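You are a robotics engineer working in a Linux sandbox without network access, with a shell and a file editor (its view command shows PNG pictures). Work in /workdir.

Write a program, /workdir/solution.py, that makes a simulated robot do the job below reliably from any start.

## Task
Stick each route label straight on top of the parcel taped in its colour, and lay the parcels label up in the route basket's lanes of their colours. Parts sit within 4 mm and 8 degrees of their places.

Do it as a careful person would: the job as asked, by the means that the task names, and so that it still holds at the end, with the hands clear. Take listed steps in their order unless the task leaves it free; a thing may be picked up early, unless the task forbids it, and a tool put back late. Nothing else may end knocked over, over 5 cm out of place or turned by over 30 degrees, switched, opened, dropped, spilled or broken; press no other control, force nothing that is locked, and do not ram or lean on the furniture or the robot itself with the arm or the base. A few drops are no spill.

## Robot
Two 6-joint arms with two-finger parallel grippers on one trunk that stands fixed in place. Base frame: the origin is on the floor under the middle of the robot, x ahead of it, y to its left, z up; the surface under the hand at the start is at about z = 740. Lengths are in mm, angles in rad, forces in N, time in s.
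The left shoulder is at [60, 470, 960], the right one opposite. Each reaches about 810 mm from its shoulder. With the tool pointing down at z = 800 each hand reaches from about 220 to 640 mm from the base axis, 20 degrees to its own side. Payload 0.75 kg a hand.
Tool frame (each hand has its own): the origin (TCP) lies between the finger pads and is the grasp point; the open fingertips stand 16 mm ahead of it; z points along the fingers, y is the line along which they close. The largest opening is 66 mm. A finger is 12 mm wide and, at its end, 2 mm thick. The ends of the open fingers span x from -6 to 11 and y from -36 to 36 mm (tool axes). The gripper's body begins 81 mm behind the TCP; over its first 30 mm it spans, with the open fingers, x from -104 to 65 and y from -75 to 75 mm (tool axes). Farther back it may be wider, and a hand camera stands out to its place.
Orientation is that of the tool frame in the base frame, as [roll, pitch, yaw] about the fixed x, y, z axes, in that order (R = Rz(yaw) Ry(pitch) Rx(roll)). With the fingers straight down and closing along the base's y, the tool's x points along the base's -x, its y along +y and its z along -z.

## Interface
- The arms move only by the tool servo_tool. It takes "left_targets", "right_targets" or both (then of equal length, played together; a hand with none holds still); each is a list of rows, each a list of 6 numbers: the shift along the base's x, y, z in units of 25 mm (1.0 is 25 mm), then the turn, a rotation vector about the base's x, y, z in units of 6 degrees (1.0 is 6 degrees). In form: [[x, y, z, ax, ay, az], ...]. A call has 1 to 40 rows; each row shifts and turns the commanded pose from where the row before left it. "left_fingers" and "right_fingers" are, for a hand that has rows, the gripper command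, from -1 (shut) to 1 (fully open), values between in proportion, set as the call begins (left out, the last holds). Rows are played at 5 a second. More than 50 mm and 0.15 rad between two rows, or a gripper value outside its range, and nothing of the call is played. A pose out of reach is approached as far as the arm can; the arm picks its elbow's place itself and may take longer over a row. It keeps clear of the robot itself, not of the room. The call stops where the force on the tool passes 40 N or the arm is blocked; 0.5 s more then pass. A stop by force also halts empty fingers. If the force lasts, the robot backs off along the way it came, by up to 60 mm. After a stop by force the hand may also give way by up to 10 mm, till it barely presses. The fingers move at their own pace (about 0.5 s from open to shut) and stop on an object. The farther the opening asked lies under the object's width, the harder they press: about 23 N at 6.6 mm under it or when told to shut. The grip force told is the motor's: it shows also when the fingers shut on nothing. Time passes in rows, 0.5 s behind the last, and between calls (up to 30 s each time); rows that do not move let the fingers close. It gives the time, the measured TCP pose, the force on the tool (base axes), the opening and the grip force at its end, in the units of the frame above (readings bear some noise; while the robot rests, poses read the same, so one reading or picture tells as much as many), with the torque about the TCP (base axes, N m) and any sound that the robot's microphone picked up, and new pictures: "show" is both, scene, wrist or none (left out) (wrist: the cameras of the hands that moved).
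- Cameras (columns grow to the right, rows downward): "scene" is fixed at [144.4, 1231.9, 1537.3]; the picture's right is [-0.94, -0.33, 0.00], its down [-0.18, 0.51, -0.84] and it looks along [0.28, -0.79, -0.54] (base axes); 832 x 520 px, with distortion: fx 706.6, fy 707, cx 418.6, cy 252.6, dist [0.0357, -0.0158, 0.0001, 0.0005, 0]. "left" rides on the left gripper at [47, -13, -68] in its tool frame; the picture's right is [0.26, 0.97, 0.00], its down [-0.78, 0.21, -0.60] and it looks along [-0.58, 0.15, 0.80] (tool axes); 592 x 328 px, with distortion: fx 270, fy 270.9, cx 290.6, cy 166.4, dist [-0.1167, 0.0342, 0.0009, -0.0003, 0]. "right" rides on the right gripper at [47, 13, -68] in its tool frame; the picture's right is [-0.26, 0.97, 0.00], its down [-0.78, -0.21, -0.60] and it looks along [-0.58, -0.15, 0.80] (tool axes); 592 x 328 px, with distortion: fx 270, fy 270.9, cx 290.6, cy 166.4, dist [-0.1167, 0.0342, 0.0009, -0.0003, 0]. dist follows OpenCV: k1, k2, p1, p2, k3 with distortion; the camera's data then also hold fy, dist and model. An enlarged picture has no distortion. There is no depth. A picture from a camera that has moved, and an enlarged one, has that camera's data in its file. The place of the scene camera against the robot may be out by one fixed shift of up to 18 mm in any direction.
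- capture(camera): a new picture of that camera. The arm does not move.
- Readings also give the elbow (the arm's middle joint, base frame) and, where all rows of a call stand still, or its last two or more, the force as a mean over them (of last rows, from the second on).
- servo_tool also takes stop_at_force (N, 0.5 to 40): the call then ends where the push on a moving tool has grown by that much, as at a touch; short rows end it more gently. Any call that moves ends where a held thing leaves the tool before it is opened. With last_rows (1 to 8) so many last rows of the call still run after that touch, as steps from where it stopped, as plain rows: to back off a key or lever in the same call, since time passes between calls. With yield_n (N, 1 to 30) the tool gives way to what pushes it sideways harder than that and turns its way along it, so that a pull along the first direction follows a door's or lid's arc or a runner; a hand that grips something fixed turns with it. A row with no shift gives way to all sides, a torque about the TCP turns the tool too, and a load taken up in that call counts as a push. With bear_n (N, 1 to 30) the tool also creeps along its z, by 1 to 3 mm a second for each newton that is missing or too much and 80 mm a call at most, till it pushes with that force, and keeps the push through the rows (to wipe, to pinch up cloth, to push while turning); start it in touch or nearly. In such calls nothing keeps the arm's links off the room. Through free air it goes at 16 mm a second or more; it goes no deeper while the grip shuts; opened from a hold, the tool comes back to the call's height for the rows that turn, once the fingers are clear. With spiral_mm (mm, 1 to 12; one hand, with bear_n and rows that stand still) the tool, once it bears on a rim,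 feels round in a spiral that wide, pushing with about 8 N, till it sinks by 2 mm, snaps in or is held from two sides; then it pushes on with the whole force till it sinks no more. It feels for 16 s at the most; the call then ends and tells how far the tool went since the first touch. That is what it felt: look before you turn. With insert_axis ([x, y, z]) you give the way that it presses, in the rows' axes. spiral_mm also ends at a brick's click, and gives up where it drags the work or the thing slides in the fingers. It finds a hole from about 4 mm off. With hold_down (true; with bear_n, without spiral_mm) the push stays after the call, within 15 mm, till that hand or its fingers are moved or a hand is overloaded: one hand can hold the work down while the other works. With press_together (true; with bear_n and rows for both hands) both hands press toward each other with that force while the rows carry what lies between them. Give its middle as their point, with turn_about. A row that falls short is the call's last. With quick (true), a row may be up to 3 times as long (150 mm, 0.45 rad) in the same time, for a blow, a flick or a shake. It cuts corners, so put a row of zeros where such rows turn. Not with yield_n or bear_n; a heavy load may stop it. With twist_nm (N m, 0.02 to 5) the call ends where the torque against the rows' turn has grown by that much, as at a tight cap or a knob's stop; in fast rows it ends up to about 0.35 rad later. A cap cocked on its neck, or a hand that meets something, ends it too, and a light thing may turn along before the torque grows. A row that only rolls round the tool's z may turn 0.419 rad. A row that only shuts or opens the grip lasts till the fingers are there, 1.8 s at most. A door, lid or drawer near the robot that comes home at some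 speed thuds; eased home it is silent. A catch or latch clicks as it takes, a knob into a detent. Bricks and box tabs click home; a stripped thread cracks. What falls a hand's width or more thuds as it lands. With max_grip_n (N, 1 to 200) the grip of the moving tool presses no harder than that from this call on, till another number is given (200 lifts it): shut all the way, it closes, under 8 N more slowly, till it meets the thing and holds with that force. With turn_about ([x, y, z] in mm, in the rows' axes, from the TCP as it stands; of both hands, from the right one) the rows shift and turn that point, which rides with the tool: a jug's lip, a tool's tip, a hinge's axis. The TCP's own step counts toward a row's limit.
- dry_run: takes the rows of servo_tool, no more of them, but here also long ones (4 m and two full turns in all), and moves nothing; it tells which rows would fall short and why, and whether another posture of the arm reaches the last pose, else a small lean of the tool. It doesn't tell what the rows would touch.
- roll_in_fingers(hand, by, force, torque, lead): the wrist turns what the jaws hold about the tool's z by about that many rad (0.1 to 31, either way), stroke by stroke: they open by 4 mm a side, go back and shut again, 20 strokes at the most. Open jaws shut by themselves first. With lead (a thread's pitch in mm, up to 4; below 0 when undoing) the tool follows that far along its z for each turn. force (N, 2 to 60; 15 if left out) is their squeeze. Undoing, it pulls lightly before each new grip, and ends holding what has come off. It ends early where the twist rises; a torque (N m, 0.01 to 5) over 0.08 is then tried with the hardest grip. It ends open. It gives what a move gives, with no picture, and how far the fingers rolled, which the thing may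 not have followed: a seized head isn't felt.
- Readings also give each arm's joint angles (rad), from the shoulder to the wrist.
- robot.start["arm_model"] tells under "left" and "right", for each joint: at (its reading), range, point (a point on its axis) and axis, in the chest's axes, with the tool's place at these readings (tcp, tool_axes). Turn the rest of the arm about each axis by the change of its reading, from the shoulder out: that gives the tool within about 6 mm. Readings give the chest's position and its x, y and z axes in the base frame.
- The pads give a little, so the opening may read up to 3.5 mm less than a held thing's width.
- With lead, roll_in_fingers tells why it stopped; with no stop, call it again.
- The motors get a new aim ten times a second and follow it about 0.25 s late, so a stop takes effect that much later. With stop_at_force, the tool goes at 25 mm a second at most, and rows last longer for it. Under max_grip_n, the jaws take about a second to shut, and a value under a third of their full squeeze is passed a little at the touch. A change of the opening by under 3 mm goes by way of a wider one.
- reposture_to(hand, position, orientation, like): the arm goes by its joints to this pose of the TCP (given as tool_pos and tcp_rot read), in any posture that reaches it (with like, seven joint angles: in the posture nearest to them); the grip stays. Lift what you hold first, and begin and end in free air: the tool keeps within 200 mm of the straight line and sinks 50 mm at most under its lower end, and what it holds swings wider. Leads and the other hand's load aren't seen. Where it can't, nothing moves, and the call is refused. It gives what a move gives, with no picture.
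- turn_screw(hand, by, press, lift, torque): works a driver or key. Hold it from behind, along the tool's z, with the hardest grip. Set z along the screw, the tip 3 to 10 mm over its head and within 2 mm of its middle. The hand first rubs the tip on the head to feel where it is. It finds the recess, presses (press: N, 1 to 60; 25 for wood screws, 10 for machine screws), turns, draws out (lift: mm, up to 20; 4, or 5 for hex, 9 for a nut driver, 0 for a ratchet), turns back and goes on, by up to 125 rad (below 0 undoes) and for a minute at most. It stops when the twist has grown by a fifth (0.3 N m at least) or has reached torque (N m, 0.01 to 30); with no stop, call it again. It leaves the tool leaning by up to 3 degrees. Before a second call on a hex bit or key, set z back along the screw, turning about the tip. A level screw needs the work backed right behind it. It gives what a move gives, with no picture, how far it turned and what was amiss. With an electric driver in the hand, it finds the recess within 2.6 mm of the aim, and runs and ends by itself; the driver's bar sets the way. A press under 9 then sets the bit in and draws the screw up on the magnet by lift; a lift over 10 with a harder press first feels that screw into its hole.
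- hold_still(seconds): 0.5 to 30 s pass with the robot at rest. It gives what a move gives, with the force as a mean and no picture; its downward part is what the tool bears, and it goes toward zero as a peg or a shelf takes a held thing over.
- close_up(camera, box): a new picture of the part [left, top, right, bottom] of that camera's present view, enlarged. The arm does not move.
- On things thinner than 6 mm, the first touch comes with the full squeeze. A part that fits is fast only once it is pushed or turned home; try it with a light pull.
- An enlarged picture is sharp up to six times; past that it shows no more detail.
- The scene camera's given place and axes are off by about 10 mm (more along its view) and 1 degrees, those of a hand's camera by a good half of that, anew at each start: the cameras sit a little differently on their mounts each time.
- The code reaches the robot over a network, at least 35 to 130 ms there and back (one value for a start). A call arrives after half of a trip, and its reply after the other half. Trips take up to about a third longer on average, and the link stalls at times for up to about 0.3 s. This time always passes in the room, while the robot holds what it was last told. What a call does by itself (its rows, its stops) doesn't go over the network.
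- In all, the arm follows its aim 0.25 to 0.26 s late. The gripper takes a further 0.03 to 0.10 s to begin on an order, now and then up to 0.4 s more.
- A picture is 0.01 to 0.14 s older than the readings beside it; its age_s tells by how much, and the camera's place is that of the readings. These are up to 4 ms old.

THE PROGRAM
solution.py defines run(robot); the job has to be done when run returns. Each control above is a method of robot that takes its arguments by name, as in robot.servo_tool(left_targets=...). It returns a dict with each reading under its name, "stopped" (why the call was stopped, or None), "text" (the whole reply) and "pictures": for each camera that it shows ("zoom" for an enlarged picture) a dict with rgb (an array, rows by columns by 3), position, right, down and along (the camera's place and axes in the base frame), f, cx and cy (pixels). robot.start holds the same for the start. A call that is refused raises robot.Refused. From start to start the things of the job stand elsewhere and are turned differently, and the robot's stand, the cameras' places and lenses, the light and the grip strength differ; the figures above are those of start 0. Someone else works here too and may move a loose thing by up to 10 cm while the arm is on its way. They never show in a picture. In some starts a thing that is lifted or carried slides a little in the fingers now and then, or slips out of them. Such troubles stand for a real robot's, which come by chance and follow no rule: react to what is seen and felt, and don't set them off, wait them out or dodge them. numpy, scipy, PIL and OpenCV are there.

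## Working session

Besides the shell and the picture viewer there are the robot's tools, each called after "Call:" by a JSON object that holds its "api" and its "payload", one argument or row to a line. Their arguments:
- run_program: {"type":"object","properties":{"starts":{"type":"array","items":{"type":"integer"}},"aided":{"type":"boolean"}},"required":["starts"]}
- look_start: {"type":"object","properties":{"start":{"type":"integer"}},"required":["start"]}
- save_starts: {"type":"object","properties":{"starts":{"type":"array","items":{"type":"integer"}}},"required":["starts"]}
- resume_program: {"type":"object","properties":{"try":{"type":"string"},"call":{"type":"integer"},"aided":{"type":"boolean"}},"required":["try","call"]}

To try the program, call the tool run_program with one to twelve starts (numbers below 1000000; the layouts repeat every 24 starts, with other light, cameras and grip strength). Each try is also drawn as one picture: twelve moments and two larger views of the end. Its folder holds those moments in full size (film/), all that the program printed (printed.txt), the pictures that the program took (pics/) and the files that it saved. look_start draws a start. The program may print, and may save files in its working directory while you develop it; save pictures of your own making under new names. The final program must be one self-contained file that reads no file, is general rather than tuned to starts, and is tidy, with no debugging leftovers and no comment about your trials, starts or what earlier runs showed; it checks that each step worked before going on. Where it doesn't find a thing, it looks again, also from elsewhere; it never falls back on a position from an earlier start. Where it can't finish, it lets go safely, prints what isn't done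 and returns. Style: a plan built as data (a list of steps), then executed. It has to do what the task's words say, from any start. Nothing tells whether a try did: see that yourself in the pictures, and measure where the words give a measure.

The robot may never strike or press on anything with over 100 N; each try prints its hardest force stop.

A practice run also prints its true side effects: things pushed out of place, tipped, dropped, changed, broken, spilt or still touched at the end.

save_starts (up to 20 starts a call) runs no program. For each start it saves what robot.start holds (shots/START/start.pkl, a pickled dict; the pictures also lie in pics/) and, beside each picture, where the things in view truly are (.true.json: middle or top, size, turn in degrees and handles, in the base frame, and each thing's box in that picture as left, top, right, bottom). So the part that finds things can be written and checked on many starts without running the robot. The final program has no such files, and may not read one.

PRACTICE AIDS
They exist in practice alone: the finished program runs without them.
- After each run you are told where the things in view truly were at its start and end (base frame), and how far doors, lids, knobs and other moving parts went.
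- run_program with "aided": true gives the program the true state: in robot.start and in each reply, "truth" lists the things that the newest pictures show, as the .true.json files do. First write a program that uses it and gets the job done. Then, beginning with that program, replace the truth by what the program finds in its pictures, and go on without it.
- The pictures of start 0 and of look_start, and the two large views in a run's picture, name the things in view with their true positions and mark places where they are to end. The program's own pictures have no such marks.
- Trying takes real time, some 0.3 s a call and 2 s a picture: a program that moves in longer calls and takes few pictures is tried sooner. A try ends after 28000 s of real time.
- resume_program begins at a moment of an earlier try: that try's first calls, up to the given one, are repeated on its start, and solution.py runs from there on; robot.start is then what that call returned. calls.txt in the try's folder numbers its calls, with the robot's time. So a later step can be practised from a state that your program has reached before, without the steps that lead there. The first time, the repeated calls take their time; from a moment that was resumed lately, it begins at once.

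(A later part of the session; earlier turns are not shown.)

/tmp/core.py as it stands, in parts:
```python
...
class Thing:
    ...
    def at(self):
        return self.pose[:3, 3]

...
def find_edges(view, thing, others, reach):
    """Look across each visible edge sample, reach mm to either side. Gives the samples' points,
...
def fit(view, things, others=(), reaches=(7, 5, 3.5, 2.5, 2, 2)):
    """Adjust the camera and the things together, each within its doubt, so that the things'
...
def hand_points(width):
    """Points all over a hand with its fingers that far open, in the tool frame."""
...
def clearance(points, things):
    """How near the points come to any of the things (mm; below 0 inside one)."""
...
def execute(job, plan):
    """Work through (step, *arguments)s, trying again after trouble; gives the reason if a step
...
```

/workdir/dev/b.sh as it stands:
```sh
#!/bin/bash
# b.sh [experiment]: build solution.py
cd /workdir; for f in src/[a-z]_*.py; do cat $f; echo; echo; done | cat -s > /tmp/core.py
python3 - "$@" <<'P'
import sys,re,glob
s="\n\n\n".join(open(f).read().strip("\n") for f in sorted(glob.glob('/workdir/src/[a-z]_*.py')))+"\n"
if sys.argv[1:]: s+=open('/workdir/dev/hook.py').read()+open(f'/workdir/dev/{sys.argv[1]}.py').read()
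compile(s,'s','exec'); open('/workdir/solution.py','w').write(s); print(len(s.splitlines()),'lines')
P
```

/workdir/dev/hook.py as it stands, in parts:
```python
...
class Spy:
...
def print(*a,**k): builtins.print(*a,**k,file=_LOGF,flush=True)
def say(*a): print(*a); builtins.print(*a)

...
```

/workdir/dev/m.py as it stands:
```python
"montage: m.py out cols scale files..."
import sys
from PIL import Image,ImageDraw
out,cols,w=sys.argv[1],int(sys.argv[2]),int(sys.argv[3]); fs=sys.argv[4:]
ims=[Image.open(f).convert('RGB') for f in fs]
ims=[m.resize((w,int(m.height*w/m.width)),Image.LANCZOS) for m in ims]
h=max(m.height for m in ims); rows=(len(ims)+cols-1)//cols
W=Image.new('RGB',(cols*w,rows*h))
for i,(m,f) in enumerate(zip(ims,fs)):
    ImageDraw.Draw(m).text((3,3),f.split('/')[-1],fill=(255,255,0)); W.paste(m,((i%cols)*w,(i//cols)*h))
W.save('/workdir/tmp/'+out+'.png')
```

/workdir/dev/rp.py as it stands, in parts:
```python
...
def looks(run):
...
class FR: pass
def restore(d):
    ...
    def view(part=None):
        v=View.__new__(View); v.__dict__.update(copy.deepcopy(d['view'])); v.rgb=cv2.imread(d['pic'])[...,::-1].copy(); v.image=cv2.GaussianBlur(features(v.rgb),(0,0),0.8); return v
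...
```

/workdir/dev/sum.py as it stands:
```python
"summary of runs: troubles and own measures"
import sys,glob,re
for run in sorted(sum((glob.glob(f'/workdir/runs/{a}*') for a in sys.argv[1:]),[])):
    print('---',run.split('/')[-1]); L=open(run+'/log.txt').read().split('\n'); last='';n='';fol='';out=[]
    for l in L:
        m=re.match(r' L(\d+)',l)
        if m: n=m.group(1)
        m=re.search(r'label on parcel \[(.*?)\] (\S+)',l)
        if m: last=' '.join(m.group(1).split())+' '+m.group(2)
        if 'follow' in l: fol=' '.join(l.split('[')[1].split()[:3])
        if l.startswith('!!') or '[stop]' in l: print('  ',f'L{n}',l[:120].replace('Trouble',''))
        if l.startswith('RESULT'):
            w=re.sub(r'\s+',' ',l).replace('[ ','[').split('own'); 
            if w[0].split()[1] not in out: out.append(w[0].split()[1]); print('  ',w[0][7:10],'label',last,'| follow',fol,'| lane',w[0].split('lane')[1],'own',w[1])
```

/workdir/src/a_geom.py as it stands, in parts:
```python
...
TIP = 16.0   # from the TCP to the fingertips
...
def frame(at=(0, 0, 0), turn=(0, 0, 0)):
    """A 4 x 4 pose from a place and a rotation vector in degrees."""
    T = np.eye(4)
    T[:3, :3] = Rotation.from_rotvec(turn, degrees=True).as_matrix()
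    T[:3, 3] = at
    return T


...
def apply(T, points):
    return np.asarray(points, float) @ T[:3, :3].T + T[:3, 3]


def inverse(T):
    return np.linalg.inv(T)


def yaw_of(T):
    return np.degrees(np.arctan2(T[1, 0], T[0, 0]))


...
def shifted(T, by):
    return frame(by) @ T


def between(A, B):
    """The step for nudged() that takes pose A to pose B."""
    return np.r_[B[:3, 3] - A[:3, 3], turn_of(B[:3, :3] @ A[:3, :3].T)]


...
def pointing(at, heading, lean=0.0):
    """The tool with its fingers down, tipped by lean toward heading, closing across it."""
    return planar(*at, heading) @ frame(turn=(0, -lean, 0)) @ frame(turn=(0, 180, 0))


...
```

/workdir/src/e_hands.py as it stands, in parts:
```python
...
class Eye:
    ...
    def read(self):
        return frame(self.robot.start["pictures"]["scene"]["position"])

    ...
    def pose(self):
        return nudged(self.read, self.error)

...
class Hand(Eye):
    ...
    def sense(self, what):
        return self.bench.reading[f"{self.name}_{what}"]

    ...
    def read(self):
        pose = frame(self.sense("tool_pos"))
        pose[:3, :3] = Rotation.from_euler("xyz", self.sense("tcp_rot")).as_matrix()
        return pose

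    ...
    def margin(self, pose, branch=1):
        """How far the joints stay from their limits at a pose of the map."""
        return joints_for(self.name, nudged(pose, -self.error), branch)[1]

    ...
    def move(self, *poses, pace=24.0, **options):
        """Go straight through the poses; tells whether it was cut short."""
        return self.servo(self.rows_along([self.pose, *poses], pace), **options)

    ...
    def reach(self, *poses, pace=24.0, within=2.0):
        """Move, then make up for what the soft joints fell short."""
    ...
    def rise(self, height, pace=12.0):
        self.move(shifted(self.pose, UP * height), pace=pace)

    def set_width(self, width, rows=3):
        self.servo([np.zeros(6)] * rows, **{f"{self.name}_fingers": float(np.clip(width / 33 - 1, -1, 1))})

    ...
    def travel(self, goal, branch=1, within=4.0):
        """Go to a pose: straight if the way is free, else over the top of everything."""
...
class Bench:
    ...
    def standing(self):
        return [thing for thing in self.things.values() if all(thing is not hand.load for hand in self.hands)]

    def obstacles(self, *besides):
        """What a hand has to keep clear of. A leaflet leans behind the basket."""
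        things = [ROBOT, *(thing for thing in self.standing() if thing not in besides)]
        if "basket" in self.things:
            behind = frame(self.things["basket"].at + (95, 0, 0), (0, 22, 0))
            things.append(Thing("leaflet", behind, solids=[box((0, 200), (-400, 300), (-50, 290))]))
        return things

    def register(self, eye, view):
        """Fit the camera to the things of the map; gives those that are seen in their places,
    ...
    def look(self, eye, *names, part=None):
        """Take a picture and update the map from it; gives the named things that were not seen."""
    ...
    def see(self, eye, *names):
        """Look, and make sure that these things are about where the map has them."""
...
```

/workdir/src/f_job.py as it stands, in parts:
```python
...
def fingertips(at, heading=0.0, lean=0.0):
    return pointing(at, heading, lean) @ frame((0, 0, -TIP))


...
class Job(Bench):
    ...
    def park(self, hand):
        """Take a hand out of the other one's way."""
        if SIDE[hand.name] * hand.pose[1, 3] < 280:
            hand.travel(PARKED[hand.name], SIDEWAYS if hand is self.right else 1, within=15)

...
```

View /workdir/tmp/a.png

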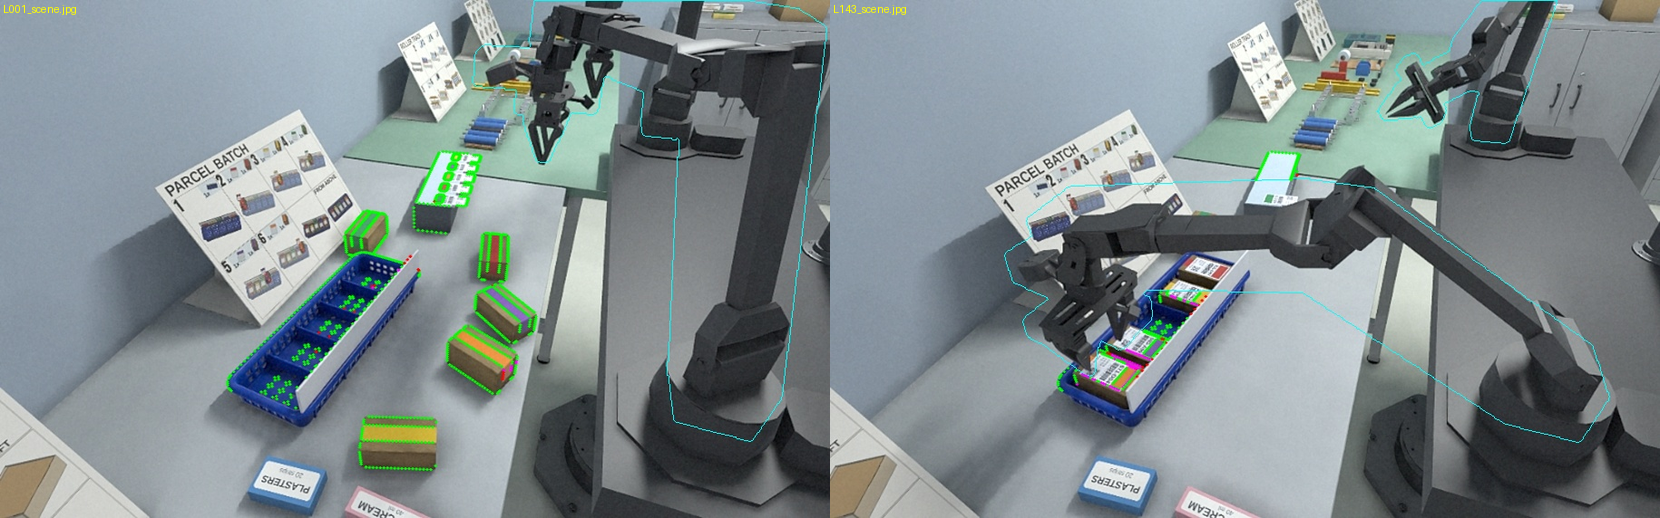

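```bash
cd /workdir && python3 dev/sum.py 032 | grep -v '^   L.*no room'; grep -h 'short\]' runs/032*/log.txt | cut -c1-200 | head; grep -h -B1 -A3 'end_miss 30' runs/032_start5/log.txt | head -0; for s in 5 11; do grep end_miss runs/032_start$s/log.txt | sed 's/ *end_miss//;s/  */ /g' | paste - - - - ; done
```

```text
--- 032_start0
   L18 !! stick red ('the red parcel is no longer under its label') 
   L31 !! stick red ('the red label is not to be seen at its parcel') 
   L36 !! stick red ('the red label is not to be seen at its parcel') 
   L41 !! stick red ('the red label is not to be seen at its parcel') 
--- 032_start11
   pur label -0.1 -0.9 -0.2 | follow -0.5 0.1 0.7 | lane  [-0.6 -0. 4. -180. ]  own  [-0.6 -0.1]
   yel label -0.2 -0.4 -0.8 | follow -0.8 0.4 1. | lane  [-0.4 0.1 4. -1. ]  own  [-1.3 -0. ]
   ora label -1. -0.9 -0.7 | follow -0. 0. 1.2 | lane  [-1.2 -1. 3.5 0. ]  own  [0.9 -1.9]
   gre label -0. -0.9 -0.1 | follow 0.3 -0.3 0.7 | lane  [-0. -1. 4. 0.]  own  [-0.3 -1. ]
   red label 0.2 -0.2 -0.7 | follow 0.2 -0.4 0.6 | lane  [2.1 -1. 4. -180. ]  own  [0.2 -1.2]
--- 032_start16
   red label 0. -1.1 0.1 | follow -0.1 -0. 0.8 | lane  [2.1 -0.7 4. -1. ]  own  [0.9 0.2]
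   yel label -0.4 -0.1 -0.0 | follow 0.4 0.6 1.3 | lane  [3. -0.1 4. 179. ]  own  [3. -0.]
   pur label -0.4 0.1 -0.3 | follow -0.9 -2. -2.8 | lane  [1.2 -1.4 4. -0. ]  own  [0.9 -1.4]
   L108 !! fetch orange ('the orange has been moved') 
   ora label -0.2 -1.3 -0.0 | follow -0.1 -0.2 0.4 | lane  [-0.8 -1.2 3.5 -0. ]  own  [0. -1.1]
--- 032_start17
   L5 !! fetch red ('the right camera does not see the red where it was') 
   red label -0.9 0.5 0.7 | follow 0.9 -0.9 0.1 | lane  [0.7 0.2 4. -180. ]  own  [-0.7 -0.1]
   yel label 0.4 0.2 0.3 | follow 0. -0.2 1.2 | lane  [3.1 -0.7 4. 0. ]  own  [1.9 -1.2]
   pur label -0.1 -0.2 0.4 | follow 1.5 -0.5 1. | lane  [0.3 -0.5 4. 0. ]  own  [0.1 -1. ]
   L127    [stop] 535 stopped in row 3 (left hand): the held thing left the tool; the commanded pose is now the measured one
   L127 !! file orange ('the orange parcel slipped out') 
   ora label -0.1 -0.2 0.6 | follow -1.2 -0.8 -1.1 | lane  [-0.7 -0.2 3.5 -180. ]  own  [-0.3 -1.4]
   gre label -0.4 -0.6 0.4 | follow -0.3 -1.2 -0. | lane  [-0.3 1. 4. -180. ]  own  [-0.6 -0. ]
--- 032_start22
   pur label -0.3 0.6 0.2 | follow -0.8 0.3 -0.5 | lane  [1.3 -1. 4. -1. ]  own  [1.2 -1.4]
   yel label -0.4 0.4 0.0 | follow -0.2 -0. 1.5 | lane  [1.7 1. 4. 0. ]  own  [0.6 0.9]
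   red label -0. -0.3 -0.3 | follow 0.2 -0.7 1.2 | lane  [2.4 0.1 4. 0. ]  own  [-0.4 0.2]
   ora label 0.5 0.7 -0.2 | follow 0.7 -0.1 0.7 | lane  [1.6 0. 3.5 0. ]  own  [0.6 -0.8]
   L151    [stop] 607 stopped in row 11 (left hand): the held thing left the tool; the commanded pose is now the measured one
   L151 !! fetch green ('the left hand was held up on its way') 
   gre label -0.9 0.5 0.0 | follow -0.9 0.4 0.1 | lane  [-1. -0. 4. -180.]  own  [-2.4 0. ]
--- 032_start5
   red label -0.6 -0.1 0.5 | follow -0.2 -0.3 0.9 | lane  [0.3 -0.8 4. -0. ]  own  [-0.9 0.7]
   yel label 0.7 -1. -0.3 | follow 0. -0.9 0.7 | lane  [2.2 -0.8 4. -180. ]  own  [0.8 -0. ]
   pur label -0.1 -1.6 0.3 | follow 0.4 0.6 2.1 | lane  [0.9 -0.1 4. -0. ]  own  [-0.4 0.4]
   ora label -1.1 0.3 1.4 | follow 0.1 0.7 6.6 | lane  [1.8 -0.1 3.5 -180. ]  own  [0.1 -0.6]
   gre label -0.4 -0. 0.1 | follow -0. 0.2 1.1 | lane  [3. -0.8 4. -0. ]  own  [0.8 0. ]
   [short] 605 left hand out of reach, approached as far as the arm can: row 1 (row 1: the arm is stretched
 30 [ 2.6 -2. 0. ]	 26 [-0.5 -1.1 0. ]	 23 [-0.5 -0.8 0. ]	 20 [-0.8 0.4 0. ]
 30 [-0.3 0.5 0. ]	 26 [-1. 0.8 0. ]	 23 [-0.7 -0.4 0. ]	 20 [-0.5 -1.3 0. ]
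 30 [ 1. -0.6 0. ]	 26 [-0.2 -0.8 0. ]	 23 [-0.4 0.2 0. ]	 20 [-0.9 -0.8 0. ]
 30 [ 2. -0.1 0. ]	 26 [ 0.5 -2. 0. ]	 23 [-1.2 -0.9 0. ]	 20 [-1.8 -0. 0. ]
 30 [ 0.7 -0.6 0. ]	 26 [-0.8 0.6 0. ]	 23 [-1.6 1. 0. ]	 20 [-1.4 1.1 0. ]
 30 [ 0.4 -2.2 0. ]	 26 [ 0.3 -0.4 0. ]	 23 [-0.6 -0.4 0. ]	 20 [-0.9 -0.3 0. ]
 30 [ 0.1 -3.4 0. ]	 26 [-1. -1.6 0. ]	 23 [-1.4 -0.7 0. ]	 20 [-1. -0.4 0. ]
 30 [ 1.1 -0.3 0. ]	 26 [-0.3 -0.4 0. ]	 23 [-1.7 1.1 0. ]	 20 [-1.3 1.4 0. ]
 30 [ 1.3 -1. 0. ]	 26 [-0.7 -0.9 0. ]	 23 [-1. 0.5 0. ]	 20 [-1. -0.3 0. ]
 30 [ 1.5 -1. 0. ]	 26 [-0.2 -1.5 0. ]	 23 [-0.4 -0.4 0. ]	 20 [-0.8 -0.6 0. ]
```

```bash
cd /workdir && cat > dev/x7.py <<'E'
def run(robot):
    job=Job(Spy(robot)); execute(job,[('survey',)])
    job.park(job.right); h=job.left; c='green'
    def tips(z,dx=0): return fingertips(job.things[c].at+(10+dx,8,z),-10,45)
    say(h.margin(tips(0)),h.margin(tips(40)),clearance(apply(tips(0),hand_points(30)),job.obstacles(job.things[c])))
    h.travel(tips(70,-40)); job.see(h,c); h.reach(tips(35,-10),pace=10); job.see(h,c); h.set_width(36)
    h.reach(tips(12),pace=8); t=tips(-6); h.move(t,pace=3); say('F',h.sense('wrist_force'),between(t,h.pose))
    for k in range(4):
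        p=h.pose; h.move(shifted(p,(-30,0,0)),pace=5); r=job.robot.capture(camera='scene'); say(between(t,h.pose),h.sense('wrist_force'),TRUTH['green-taped parcel']['centre'],TRUTH['green-taped parcel']['yaw'])
    h.rise(50); job.robot.capture(camera='scene'); say(TRUTH['green-taped parcel']['centre'],TRUTH['green-taped parcel']['yaw'])
E
dev/b.sh x7
cat > dev/t27.py <<'E'
exec(open('/workdir/dev/rp.py').read())
np.set_printoptions(precision=2,suppress=True,linewidth=200)
G=collections.defaultdict(list)
for st in (5,11,16,17,22,0):
    L=looks(f'032_start{st}')
    for l,d in L.items():
        if d['eye']!='left' or 'basket' not in d['things'] or d['eyes']['left']['load'] is not None: continue
        job,eye=restore(d); b=job.things['basket']
        if np.linalg.norm(job.left.pose[:2,3]-b.at[:2])>190: continue
        v=eye.view(); others=[t for t in job.standing() if t is not b]; seen,_=job.register(eye,v)
        if b not in seen or b.found<150: continue
        v.doubt=np.array([5,5,5,1.5,1.5,1.5]); b.doubt=np.zeros(6); fit(v,[b],others,(2.5,2,2))
        P,ac,fine,sc,off=find_edges(v,b,others,2.5); q=apply(inverse(b.pose),P); a=ac@b.pose[:3,:3]
        for p,n,o in zip(q,a,off):
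            if np.isnan(o): continue
            k=np.abs(n).argmax()
            g='hole' if p[2]<3 and abs(p[0])<45 else 'foot' if p[2]<3 else 'sign%d'%(p[2]//10*10) if abs(p[0]-67.5)<.6 and p[2]>43.5 else 'rim'+('N' if p[0]<-60 else 'F' if p[0]>60 else 'E')
            G[(abs(yaw_of(b.pose))>90,g,'xyz'[k]+'+-'[int(n[k]<0)])].append(o)
for k in sorted(G):
    if len(G[k])>40: print(k,len(G[k]),round(np.median(G[k]),2),round(np.std(G[k]),2))
E
python3 dev/t27.py;  grep -E 'settle 1.1|RESULT' runs/032_start16/log.txt | sed 's/  */ /g' | cut -c1-140
```

```text
1792 lines
(np.False_, 'hole', 'x+') 485 -0.01 0.32
(np.False_, 'hole', 'x-') 467 -0.02 0.27
(np.False_, 'hole', 'y+') 462 -0.05 0.41
(np.False_, 'hole', 'y-') 480 -0.1 0.45
(np.False_, 'rimE', 'y+') 128 -0.03 0.18
(np.False_, 'rimE', 'y-') 108 0.02 0.17
(np.False_, 'rimE', 'z+') 104 0.02 0.15
(np.False_, 'rimN', 'x-') 205 0.1 0.16
(np.False_, 'sign40', 'x-') 281 -0.57 0.52
(np.False_, 'sign40', 'z-') 71 -0.73 0.1
(np.False_, 'sign50', 'y+') 45 -0.08 0.29
(np.False_, 'sign50', 'y-') 42 -0.08 0.22
(np.False_, 'sign60', 'x+') 146 -0.21 0.14
(np.False_, 'sign60', 'z+') 52 -0.05 0.12
(np.True_, 'hole', 'x+') 805 -0.08 0.33
(np.True_, 'hole', 'x-') 816 -0.06 0.36
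(np.True_, 'hole', 'y+') 728 -0.21 0.4
(np.True_, 'hole', 'y-') 743 -0.24 0.41
(np.True_, 'hole', 'z+') 82 -0.94 0.52
(np.True_, 'hole', 'z-') 59 -0.59 0.5
(np.True_, 'rimE', 'y+') 211 -0.01 0.28
(np.True_, 'rimE', 'y-') 140 -0.02 0.23
(np.True_, 'rimE', 'z+') 85 0.1 0.22
(np.True_, 'rimF', 'x+') 136 0.0 0.19
(np.True_, 'rimN', 'x-') 231 -0.01 0.22
(np.True_, 'rimN', 'z+') 71 0.08 0.27
(np.True_, 'sign40', 'x-') 161 -0.59 0.24
(np.True_, 'sign60', 'x+') 65 -0.05 0.14
 settle 1.1 [-0.1 -1.5 -0.7 0.1] -> [ 0.7 -0.1 -1.1 -0. ] 2 F [2.4, -1.8, 8.2]
RESULT red label [-0.9 -1.1 0. 1. ] lane [ 2.1 -0.7 4. -1. ] own [0.9 0.2]
 settle 1.1 [-0.1 -1.8 -0.3 0.4] -> [-2.4 0. -1.2 0. ] 3 F [-12.3, 2.9, 7.4]
 settle 1.1 [ 3.6 -0.9 -0.2 -0.2] -> [-2.2 -0.1 -0.5 -0.1] 3 F [6.6, -0.3, 8.7]
RESULT yellow label [-0. 0. 0. -0.] lane [ 3. -0.1 4. 179. ] own [ 3. -0.]
 settle 1.1 [ 1.9 -0.4 0.6 0.1] -> [-0.9 0.6 -0.1 -0.2] 2 F [-10.4, -0.5, 5.0]
RESULT purple label [-1. -0.1 -0. -1. ] lane [ 1.2 -1.4 4. -0. ] own [ 0.9 -1.4]
 settle 1.1 [-0.7 0.2 1.1 0.2] -> [-0.7 0.2 1.1 0.2] 0 F [-15.8, -3.3, 1.4]
RESULT orange label [-0.9 -1.1 0.5 -0. ] lane [-0.8 -1.2 3.5 -0. ] own [ 0. -1.1]
```

Call:
{"api": "run_program", "payload": {
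  "starts": [16],
  "aided": true
}}

```text
start 16: the program ran to its end; ended at 35 s after 26 calls; force stops 0; side effects: none; picture: runs/033_start16/film.png
truly, at the start (base frame, mm): route basket middle [624.0, 400.0, 787.0], turned 83.0 degrees; red-taped parcel middle [398.0, 101.0, 765.0], turned 10.0 degrees; red route label middle [539.0, -85.0, 815.0], turned -84.0 degrees; yellow-taped parcel middle [435.0, 582.0, 761.0], turned 107.0 degrees; yellow route label middle [559.0, -267.0, 815.0], turned -84.0 degrees; green-taped parcel middle [696.0, 107.0, 768.0], turned 179.0 degrees; green route label middle [533.0, -25.0, 815.0], turned -84.0 degrees; purple-taped parcel middle [344.0, 269.0, 763.0], turned 52.0 degrees; purple route label middle [553.0, -207.0, 815.0], turned -84.0 degrees; orange-taped parcel middle [359.0, 397.0, 766.0], turned 66.0 degrees; orange route label middle [546.0, -146.0, 815.0], turned -84.0 degrees; label dispenser middle [581.0, -142.0, 777.0], turned -84.0 degrees
truly, at the end (base frame, mm): route basket middle [624.0, 400.0, 787.0], turned 83.0 degrees; red-taped parcel middle [398.0, 101.0, 765.0], turned 10.0 degrees; red route label middle [539.0, -85.0, 815.0], turned -84.0 degrees; yellow-taped parcel middle [435.0, 582.0, 761.0], turned 107.0 degrees; green-taped parcel middle [695.0, 107.0, 768.0], turned -180.0 degrees; green route label middle [533.0, -25.0, 815.0], turned -84.0 degrees; purple-taped parcel middle [344.0, 269.0, 763.0], turned 52.0 degrees; orange-taped parcel middle [359.0, 397.0, 766.0], turned 66.0 degrees; label dispenser middle [581.0, -142.0, 777.0], turned -84.0 degrees; leaflet middle [855.0, 212.0, 873.0], turned -93.0 degrees; track roller middle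 [575.0, -535.0, 762.0], turned 90.0 degrees; track roller middle [575.0, -578.0, 762.0], turned 90.0 degrees; brake roller middle [575.0, -615.0, 762.0], turned 90.0 degrees; roller rest middle [575.0, -618.0, 746.0], turned -90.0 degrees
truly, parts that move: brown folding box inner wall turns from 90 (shut) to 0 (open) degrees: -0 at the start, -0 to -0 on the way, -0 at the end; brown folding box wall top turns from 90 (shut) to 0 (open) degrees: -0 at the start, -0 to -0 on the way, -0 at the end
0.06450292191047735 0.12945053227832393 32.71056251861245
F [-2.8, 1.0, 6.0] [ 4.6 -1.3 11.5 -0.5 -1.4 -0.6]
[-25.1   0.3  11.5  -0.3  -1.2  -0.4] [11.8, -7.6, -0.3] [695.0, 107.0, 768.0] -180.0
[-59.    1.4   0.1   0.4  -0.3  -0.3] [9.9, -7.8, -3.8] [695.0, 107.0, 768.0] -180.0
[-88.8   1.1   2.1   0.4  -0.5  -0.4] [10.7, -6.4, -4.4] [695.0, 107.0, 768.0] -180.0
[-117.3    2.4    4.4    0.3   -0.7   -0.3] [8.0, -6.2, -4.1] [695.0, 107.0, 768.0] -180.0
[695.0, 107.0, 768.0] -180.0
```

```bash
cd /workdir && ls runs/033_start16 runs/033_start16/film runs/033_start16/pics | head -60; sed 's/  */ /g' runs/033_start16/log.txt | cut -c1-160; python3 dev/m.py a 2 800 runs/033_start16/L00[34]*.jpg $(ls runs/033_start16/film/* | sed -n '9,10p')
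```

```text
runs/033_start16:
L001_scene.jpg
L002_left.jpg
L003_left.jpg
L004_left.jpg
calls.txt
film
film.png
log.txt
looks.pkl
pics
printed.txt
solution.py

runs/033_start16/film:
00_0s.png
01_1s.png
02_8s.png
03_13s.png
04_20s.png
05_25s.png
06_27s.png
07_29s.png
08_31s.png
09_33s.png
10_35s.png
11_35s.png

runs/033_start16/pics:
000_left.json
000_left.png
000_right.json
000_right.png
000_scene.json
000_scene.png
001_left.json
001_left.png
002_right.json
002_right.png
003_scene.json
003_scene.png
006_left.json
006_left.png
012_left.json
012_left.png
016_left.json
016_left.png
022_scene.json
022_scene.png
024_scene.json
024_scene.png
026_scene.json
026_scene.png
028_scene.json
028_scene.png
030_scene.json
030_scene.png
== survey t 0.0 c 0 wall 0
 L1 c3 scene missed [] err [-5.2 10.5 10.5 -0.3 -0.7 -0.1] bas:224/238~0.94 dis:266/269~0.99 red:125/125~1.00 yel:100/100~1.00 gre:131/131~1.00 pur:122/123~0.96
 L2 c5 left missed [] err [ 0. 0. 0.2 3.1 0.1 -1.3] bas:316/318~1.00 yel:12/12~1.00
 map-truth bas(0,-0,-0.5) dis(-6,0,-0.3) red(-3,1,-0.7) yel(0,0,-0.9) gre(-3,1,0.3) pur(-2,0,-0.0) ora(-1,0,0.3)
0.06450292191047735 0.12945053227832393 32.71056251861245
 L3 c10 left missed [] err [-8.1 -7.6 0.4 2.4 -2.5 -2.5] gre:89/90~0.99
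 L4 c13 left missed [] err [-7.1 -6.1 0.6 2.5 -2.3 -2.1] gre:92/92~1.00
F [-2.8, 1.0, 6.0] [ 4.6 -1.3 11.5 -0.5 -1.4 -0.6]
[-25.1 0.3 11.5 -0.3 -1.2 -0.4] [11.8, -7.6, -0.3] [695.0, 107.0, 768.0] -180.0
[-59. 1.4 0.1 0.4 -0.3 -0.3] [9.9, -7.8, -3.8] [695.0, 107.0, 768.0] -180.0
[-88.8 1.1 2.1 0.4 -0.5 -0.4] [10.7, -6.4, -4.4] [695.0, 107.0, 768.0] -180.0
[-117.3 2.4 4.4 0.3 -0.7 -0.3] [8.0, -6.2, -4.1] [695.0, 107.0, 768.0] -180.0
[695.0, 107.0, 768.0] -180.0
```

View /workdir/tmp/a.png

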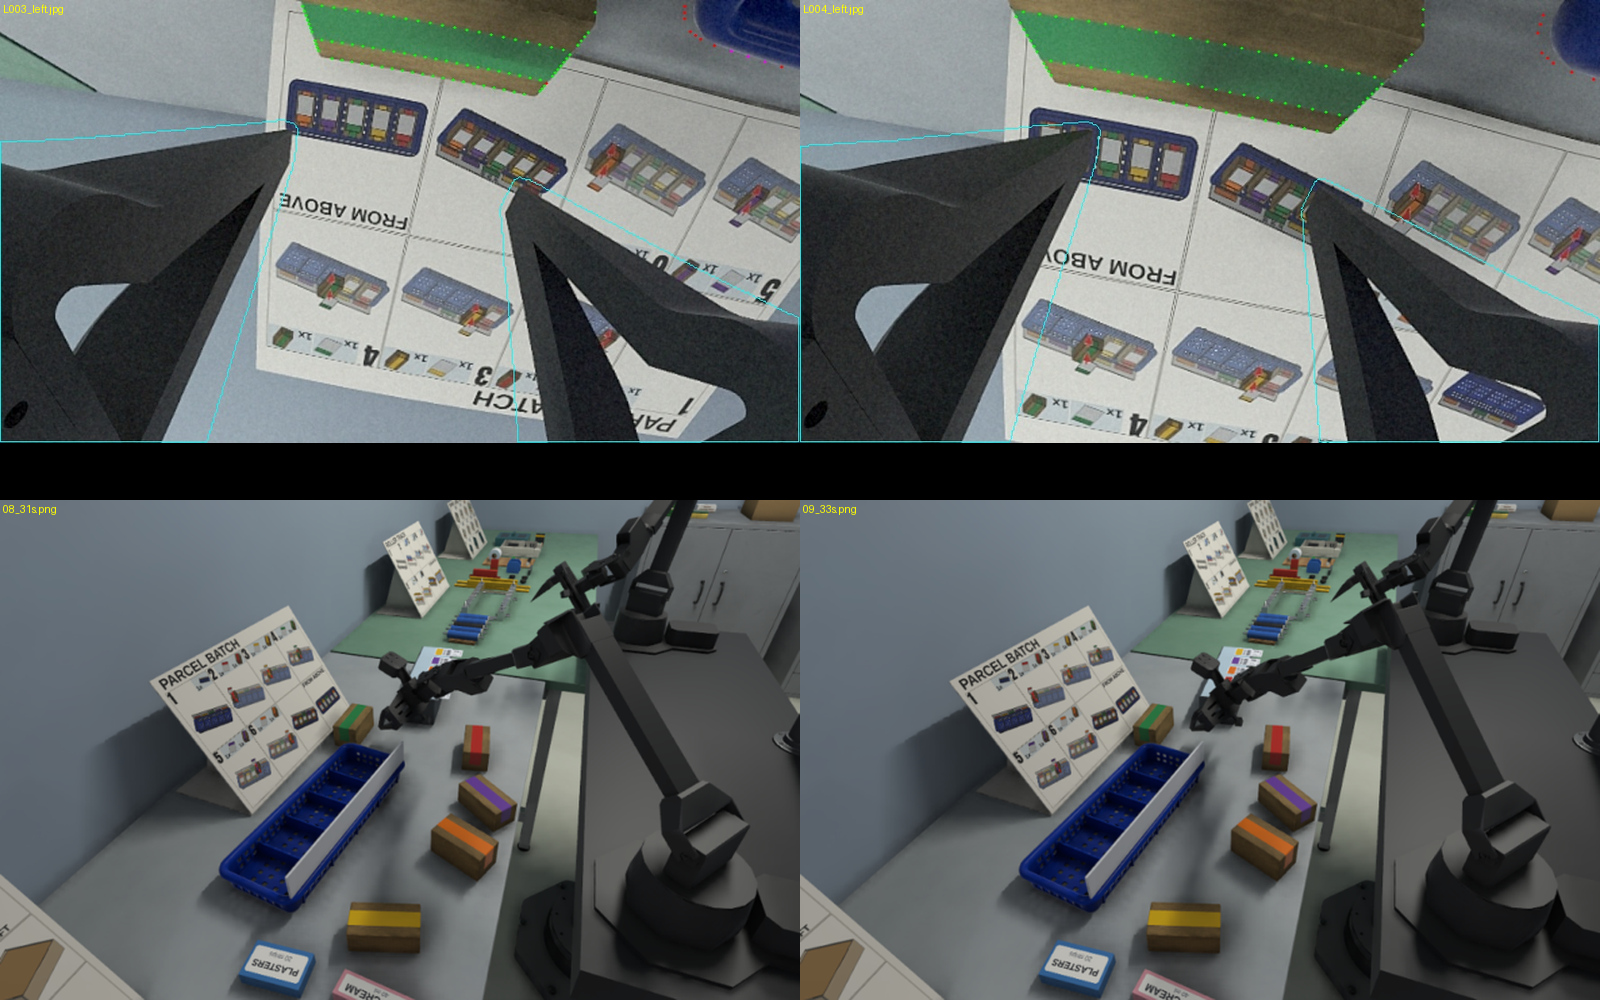

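```bash
cd /workdir && cat > dev/x7.py <<'E'
def run(robot):
    job=Job(Spy(robot)); execute(job,[('survey',)])
    job.park(job.right); h=job.left
    def tell(c,*a):
        job.robot.capture(camera='scene'); t=TRUTH[c+'-taped parcel']; say(c,*a,h.sense('wrist_force'),t['centre'],t['yaw'])
    for c,lean,deep,way in (('red',0,8,(0,-1,0)),('red',0,20,(0,-1,0)),('green',45,14,(-1,0,0)),('green',45,28,(-1,0,0))):
        def tips(z,dx=0): return fingertips(job.things[c].at+((14 if lean else 0)+dx,8,z),-10 if lean else 100,lean)
        h.set_width(66); h.travel(tips(70,-40 if lean else 0)); job.look(h,c); h.reach(tips(35,-10 if lean else 0),pace=10); job.look(h,c); h.set_width(30)
        h.reach(tips(14),pace=8); t=tips(-deep); h.move(t,pace=3); tell(c,lean,deep,between(t,h.pose)[:3])
        h.move(shifted(h.pose,28*np.array(way)),pace=4); tell(c,between(t,h.pose)[:3])
        h.rise(70)
E
dev/b.sh x7
```

```text
1793 lines
```

Call:
{"api": "run_program", "payload": {
  "starts": [16],
  "aided": true
}}

```text
start 16: the program ran to its end; ended at 83 s after 61 calls; force stops 0; side effects: none; picture: runs/034_start16/film.png
truly, at the start (base frame, mm): route basket middle [624.0, 400.0, 787.0], turned 83.0 degrees; red-taped parcel middle [398.0, 101.0, 765.0], turned 10.0 degrees; red route label middle [539.0, -85.0, 815.0], turned -84.0 degrees; yellow-taped parcel middle [435.0, 582.0, 761.0], turned 107.0 degrees; yellow route label middle [559.0, -267.0, 815.0], turned -84.0 degrees; green-taped parcel middle [696.0, 107.0, 768.0], turned 179.0 degrees; green route label middle [533.0, -25.0, 815.0], turned -84.0 degrees; purple-taped parcel middle [344.0, 269.0, 763.0], turned 52.0 degrees; purple route label middle [553.0, -207.0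, 815.0], turned -84.0 degrees; orange-taped parcel middle [359.0, 397.0, 766.0], turned 66.0 degrees; orange route label middle [546.0, -146.0, 815.0], turned -84.0 degrees; label dispenser middle [581.0, -142.0, 777.0], turned -84.0 degrees
truly, at the end (base frame, mm): route basket middle [624.0, 400.0, 787.0], turned 83.0 degrees; red-taped parcel middle [418.0, 52.0, 765.0], turned 12.0 degrees; red route label middle [539.0, -85.0, 815.0], turned -84.0 degrees; yellow-taped parcel middle [435.0, 582.0, 761.0], turned 107.0 degrees; green-taped parcel middle [684.0, 107.0, 768.0], turned 178.0 degrees; green route label middle [533.0, -25.0, 815.0], turned -84.0 degrees; purple-taped parcel middle [344.0, 269.0, 763.0], turned 52.0 degrees; orange-taped parcel middle [359.0, 397.0, 766.0], turned 66.0 degrees; orange route label middle [546.0, -146.0, 815.0], turned -84.0 degrees; leaflet middle [855.0, 212.0, 873.0], turned -93.0 degrees; label dispenser middle [581.0, -142.0, 777.0], turned -84.0 degrees; track roller middle [575.0, -535.0, 762.0], turned 90.0 degrees; track roller middle [575.0, -578.0, 762.0], turned 90.0 degrees; brake roller middle [575.0, -615.0, 762.0], turned 90.0 degrees; roller rest middle [575.0, -618.0, 746.0], turned -90.0 degrees
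truly, parts that move: brown folding box inner wall turns from 90 (shut) to 0 (open) degrees: -0 at the start, -0 to -0 on the way, -0 at the end; brown folding box wall top turns from 90 (shut) to 0 (open) degrees: -0 at the start, -0 to -0 on the way, -0 at the end
red 0 8 [ 0.8 -0.8  8.8] [-3.0, 4.7, 15.5] [399.0, 100.0, 765.0] 10.0
red [  8.1 -23.9   9.2] [-6.0, 11.1, 11.5] [407.0, 77.0, 765.0] 10.0
red 0 20 [ 2.9 -3.2 20.2] [-0.4, 3.5, 25.8] [408.0, 74.0, 765.0] 11.0
red [ 14.3 -24.6  20.7] [-6.9, 12.5, 20.5] [420.0, 52.0, 765.0] 12.0
green 45 14 [ 2.5  0.4 19.3] [10.8, -6.6, 5.4] [698.0, 106.0, 768.0] 179.0
green [-23.4   8.3  19.2] [13.3, -7.0, 0.0] [685.0, 108.0, 768.0] 178.0
green 45 28 [10.4 -3.8 32.6] [-4.6, 1.8, 12.7] [684.0, 107.0, 768.0] 178.0
green [-18.2  -2.9  32.7] [8.3, -6.3, 7.3] [684.0, 107.0, 768.0] 178.0
```

```bash
cd /workdir && cat > dev/x7.py <<'E'
def run(robot):
    job=Job(Spy(robot)); execute(job,[('survey',)])
    job.park(job.right); h=job.left; c='green'
    def tell(*a):
        job.robot.capture(camera='scene'); t=TRUTH[c+'-taped parcel']; say(*a,h.sense('wrist_force'),t['centre'][:3],t['yaw'])
    def look(): 
        h.set_width(66); h.travel(fingertips(job.things[c].at+(-15,20,35),-20,45)); job.look(h,c)
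    for name,w,deep,rel,dx in (('pad',66,8,lambda:frame(turn=(0,0,90))@frame((0,0,-TIP)),14),('shut',0,8,lambda:frame((0,0,-TIP)),10),('open',30,8,lambda:frame((0,0,-TIP)),10)):
        look(); at=job.things[c].at.copy()
        def tips(z):
            T=pointing(at+(dx,25,z),-15,42)@rel()
            if name=='pad': T=T@frame((0,-33*np.sign(T[2,1]),0))
            return T
        say(name,round(h.margin(tips(0)),2),round(h.margin(tips(40)),2),round(clearance(apply(tips(0),hand_points(w)),job.obstacles(job.things[c]))))
        if h.margin(tips(0))<0: continue
        h.set_width(w); h.travel(tips(50)); h.reach(tips(14),pace=8); t=tips(-deep); h.move(t,pace=3); tell(between(t,h.pose)[:3])
        for k in range(2): h.move(shifted(h.pose,(-12,0,0)),pace=3); tell(between(t,h.pose)[:3])
        h.rise(60); tell()
E
dev/b.sh x7
```

```text
1800 lines
```

Call:
{"api": "run_program", "payload": {
  "starts": [16],
  "aided": true
}}

```text
start 16: the program ran to its end; ended at 71 s after 57 calls; force stops 0; side effects: none; picture: runs/035_start16/film.png
truly, at the start (base frame, mm): route basket middle [624.0, 400.0, 787.0], turned 83.0 degrees; red-taped parcel middle [398.0, 101.0, 765.0], turned 10.0 degrees; red route label middle [539.0, -85.0, 815.0], turned -84.0 degrees; yellow-taped parcel middle [435.0, 582.0, 761.0], turned 107.0 degrees; yellow route label middle [559.0, -267.0, 815.0], turned -84.0 degrees; green-taped parcel middle [696.0, 107.0, 768.0], turned 179.0 degrees; green route label middle [533.0, -25.0, 815.0], turned -84.0 degrees; purple-taped parcel middle [344.0, 269.0, 763.0], turned 52.0 degrees; purple route label middle [553.0, -207.0, 815.0], turned -84.0 degrees; orange-taped parcel middle [359.0, 397.0,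 766.0], turned 66.0 degrees; orange route label middle [546.0, -146.0, 815.0], turned -84.0 degrees; label dispenser middle [581.0, -142.0, 777.0], turned -84.0 degrees
truly, at the end (base frame, mm): route basket middle [624.0, 400.0, 787.0], turned 83.0 degrees; red-taped parcel middle [398.0, 101.0, 765.0], turned 10.0 degrees; red route label middle [539.0, -85.0, 815.0], turned -84.0 degrees; yellow-taped parcel middle [435.0, 582.0, 761.0], turned 107.0 degrees; green-taped parcel middle [673.0, 112.0, 768.0], turned -166.0 degrees; green route label middle [533.0, -25.0, 815.0], turned -84.0 degrees; purple-taped parcel middle [344.0, 269.0, 763.0], turned 52.0 degrees; orange-taped parcel middle [359.0, 397.0, 766.0], turned 66.0 degrees; orange route label middle [546.0, -146.0, 815.0], turned -84.0 degrees; leaflet middle [855.0, 212.0, 873.0], turned -93.0 degrees; label dispenser middle [581.0, -142.0, 777.0], turned -84.0 degrees; track roller middle [575.0, -535.0, 762.0], turned 90.0 degrees; track roller middle [575.0, -578.0, 762.0], turned 90.0 degrees; brake roller middle [575.0, -615.0, 762.0], turned 90.0 degrees; roller rest middle [575.0, -618.0, 746.0], turned -90.0 degrees
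truly, parts that move: brown folding box inner wall turns from 90 (shut) to 0 (open) degrees: -0 at the start, -0 to -0 on the way, -0 at the end; brown folding box wall top turns from 90 (shut) to 0 (open) degrees: -0 at the start, -0 to -0 on the way, -0 at the end
pad 0.15 0.22 10
[0.8 0.3 5.9] [-6.8, 4.8, 6.9] [697.0, 107.0, 768.0] 178.0
[-7.3  1.9  6.2] [13.0, -6.5, -2.9] [695.0, 107.0, 768.0] 179.0
[-19.5   2.1   6.2] [12.6, -5.4, -3.5] [691.0, 107.0, 768.0] -179.0
[0.7, -0.4, -4.6] [691.0, 107.0, 768.0] -178.0
shut 0.1 0.15 33
[ 1.8 -0.9 12.9] [-11.9, 5.4, 10.5] [693.0, 106.0, 768.0] -179.0
[-6.1  1.5 13.1] [12.4, -7.2, 0.5] [690.0, 108.0, 768.0] -177.0
[-17.5   2.9  13.2] [12.6, -6.9, -0.1] [683.0, 109.0, 768.0] -174.0
[0.7, -1.6, -5.0] [682.0, 109.0, 768.0] -173.0
open 0.15 0.21 32
[ 3.1  0.  13.3] [2.1, -2.0, 9.2] [685.0, 108.0, 768.0] -174.0
[-6.3  2.7 13.7] [12.9, -6.8, -0.2] [680.0, 110.0, 768.0] -171.0
[-17.4   4.   13.4] [11.5, -6.0, -0.2] [674.0, 112.0, 768.0] -167.0
[-0.1, -0.7, -4.4] [673.0, 112.0, 768.0] -166.0
```

```bash
cd /workdir && grep -h 'settle 1.1' runs/032_start{5,11,17,22}/log.txt | sed 's/  */ /g;s/\[ /[/g;s/settle 1.1//' | cut -c1-90; echo; grep -h 'settle 2.5' runs/032_start{5,11,17,22,16}/log.txt | sed 's/  */ /g;s/\[ /[/g;s/settle 2.5//' | awk '$NF!="" && $0 !~ /\] 0 F/' | cut -c1-90; grep -h 'settle 2.5' runs/032_start*/log.txt | wc -l
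```

```text
  [0.8 -2.7 -0.9 0.1] -> [-0.8 0.7 -0.9 0. ] 1 F [2.2, -1.4, 4.1]
  [0.2 -0.1 0.3 0.6] -> [0.2 -0.1 0.3 0.6] 0 F [-2.8, -0.4, 6.3]
  [1.1 -0.4 -0.8 -0.1] -> [-0.6 0.4 -0.9 0. ] 1 F [0.5, -0.3, 2.9]
  [0.6 0.4 1.4 0.1] -> [0.6 0.4 1.4 0.1] 0 F [-10.4, 7.3, 3.6]
  [-2.3 -0.6 -0. 0.4] -> [1.1 -0.4 0.4 0. ] 3 F [-5.7, 1.4, 4.3]
  [0.2 -1.3 -0.8 0.1] -> [0.1 0.1 -1.4 0. ] 3 F [-3.8, 0.8, 5.5]
  [0.6 0.1 -0.7 0.3] -> [0.6 0.1 -0.7 0.3] 0 F [-9.8, 6.2, 3.5]
  [-0.3 -1. 0.2 0.3] -> [-0.7 -0. -0.1 0.2] 1 F [0.2, -0.3, 5.5]
  [-0.3 0.2 0.7 0.1] -> [-0.3 0.2 0.7 0.1] 0 F [3.7, -0.6, 5.5]
  [-0.4 0.9 1.1 -0.3] -> [-0.4 0.9 1.1 -0.3] 0 F [-1.7, 2.3, 5.4]
  [0.9 -1.1 1.2 -0. ] -> [0.1 -1. -0.1 -0.1] 2 F [-7.9, 7.4, 7.3]
  [-0.9 -2.1 1.4 -0.4] -> [-2. 1.3 0.2 -0.2] 3 F [-4.1, 3.0, 9.0]
  [-1.9 -0. 0.8 -0.4] -> [-0.9 0.4 1.2 -0.2] 2 F [-0.5, -0.4, 6.1]
  [0.1 -0.4 0.6 0.2] -> [0.1 -0.4 0.6 0.2] 0 F [-3.3, 0.5, 7.7]
  [0.1 -0.4 0.6 0.1] -> [0.1 -0.4 0.6 0.1] 0 F [-1.2, 1.3, 5.6]
  [0.8 0.8 0.5 0.5] -> [0.3 -1.8 0.3 -0.2] 3 F [0.0, -0.5, 4.7]
  [-1. -2.5 -0.6 0.1] -> [0.1 0.7 -0.6 0. ] 2 F [-1.9, 0.9, 5.9]
  [-1.9 1. -0.5 0.2] -> [0.2 -0.2 -0.8 -0. ] 1 F [-7.5, 1.0, 5.3]
  [1.1 -0.6 0.5 0.1] -> [0.2 -1. 3.1 -0.2] 3 F [1.2, -2.1, 1.8]
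  [1. 0.1 -0.5 -0.1] -> [1. 0.1 -0.5 -0.1] 0 F [-11.3, 10.6, 5.7]
  [1.5 0.4 1. -0.3] -> [-0.8 -0.6 0.5 0.4] 1 F [1.9, 0.5, 5.3]

  [-0. -3. 11.1 -0.3] -> [-1.2 -0.2 10.7 0.2] 1 F [-0.4, -0.6, 1.7]
  [0.2 2.5 10.1 0.1] -> [-2. 0.7 13.2 0.1] 2 F [0.7, -2.4, 0.7]
51
```

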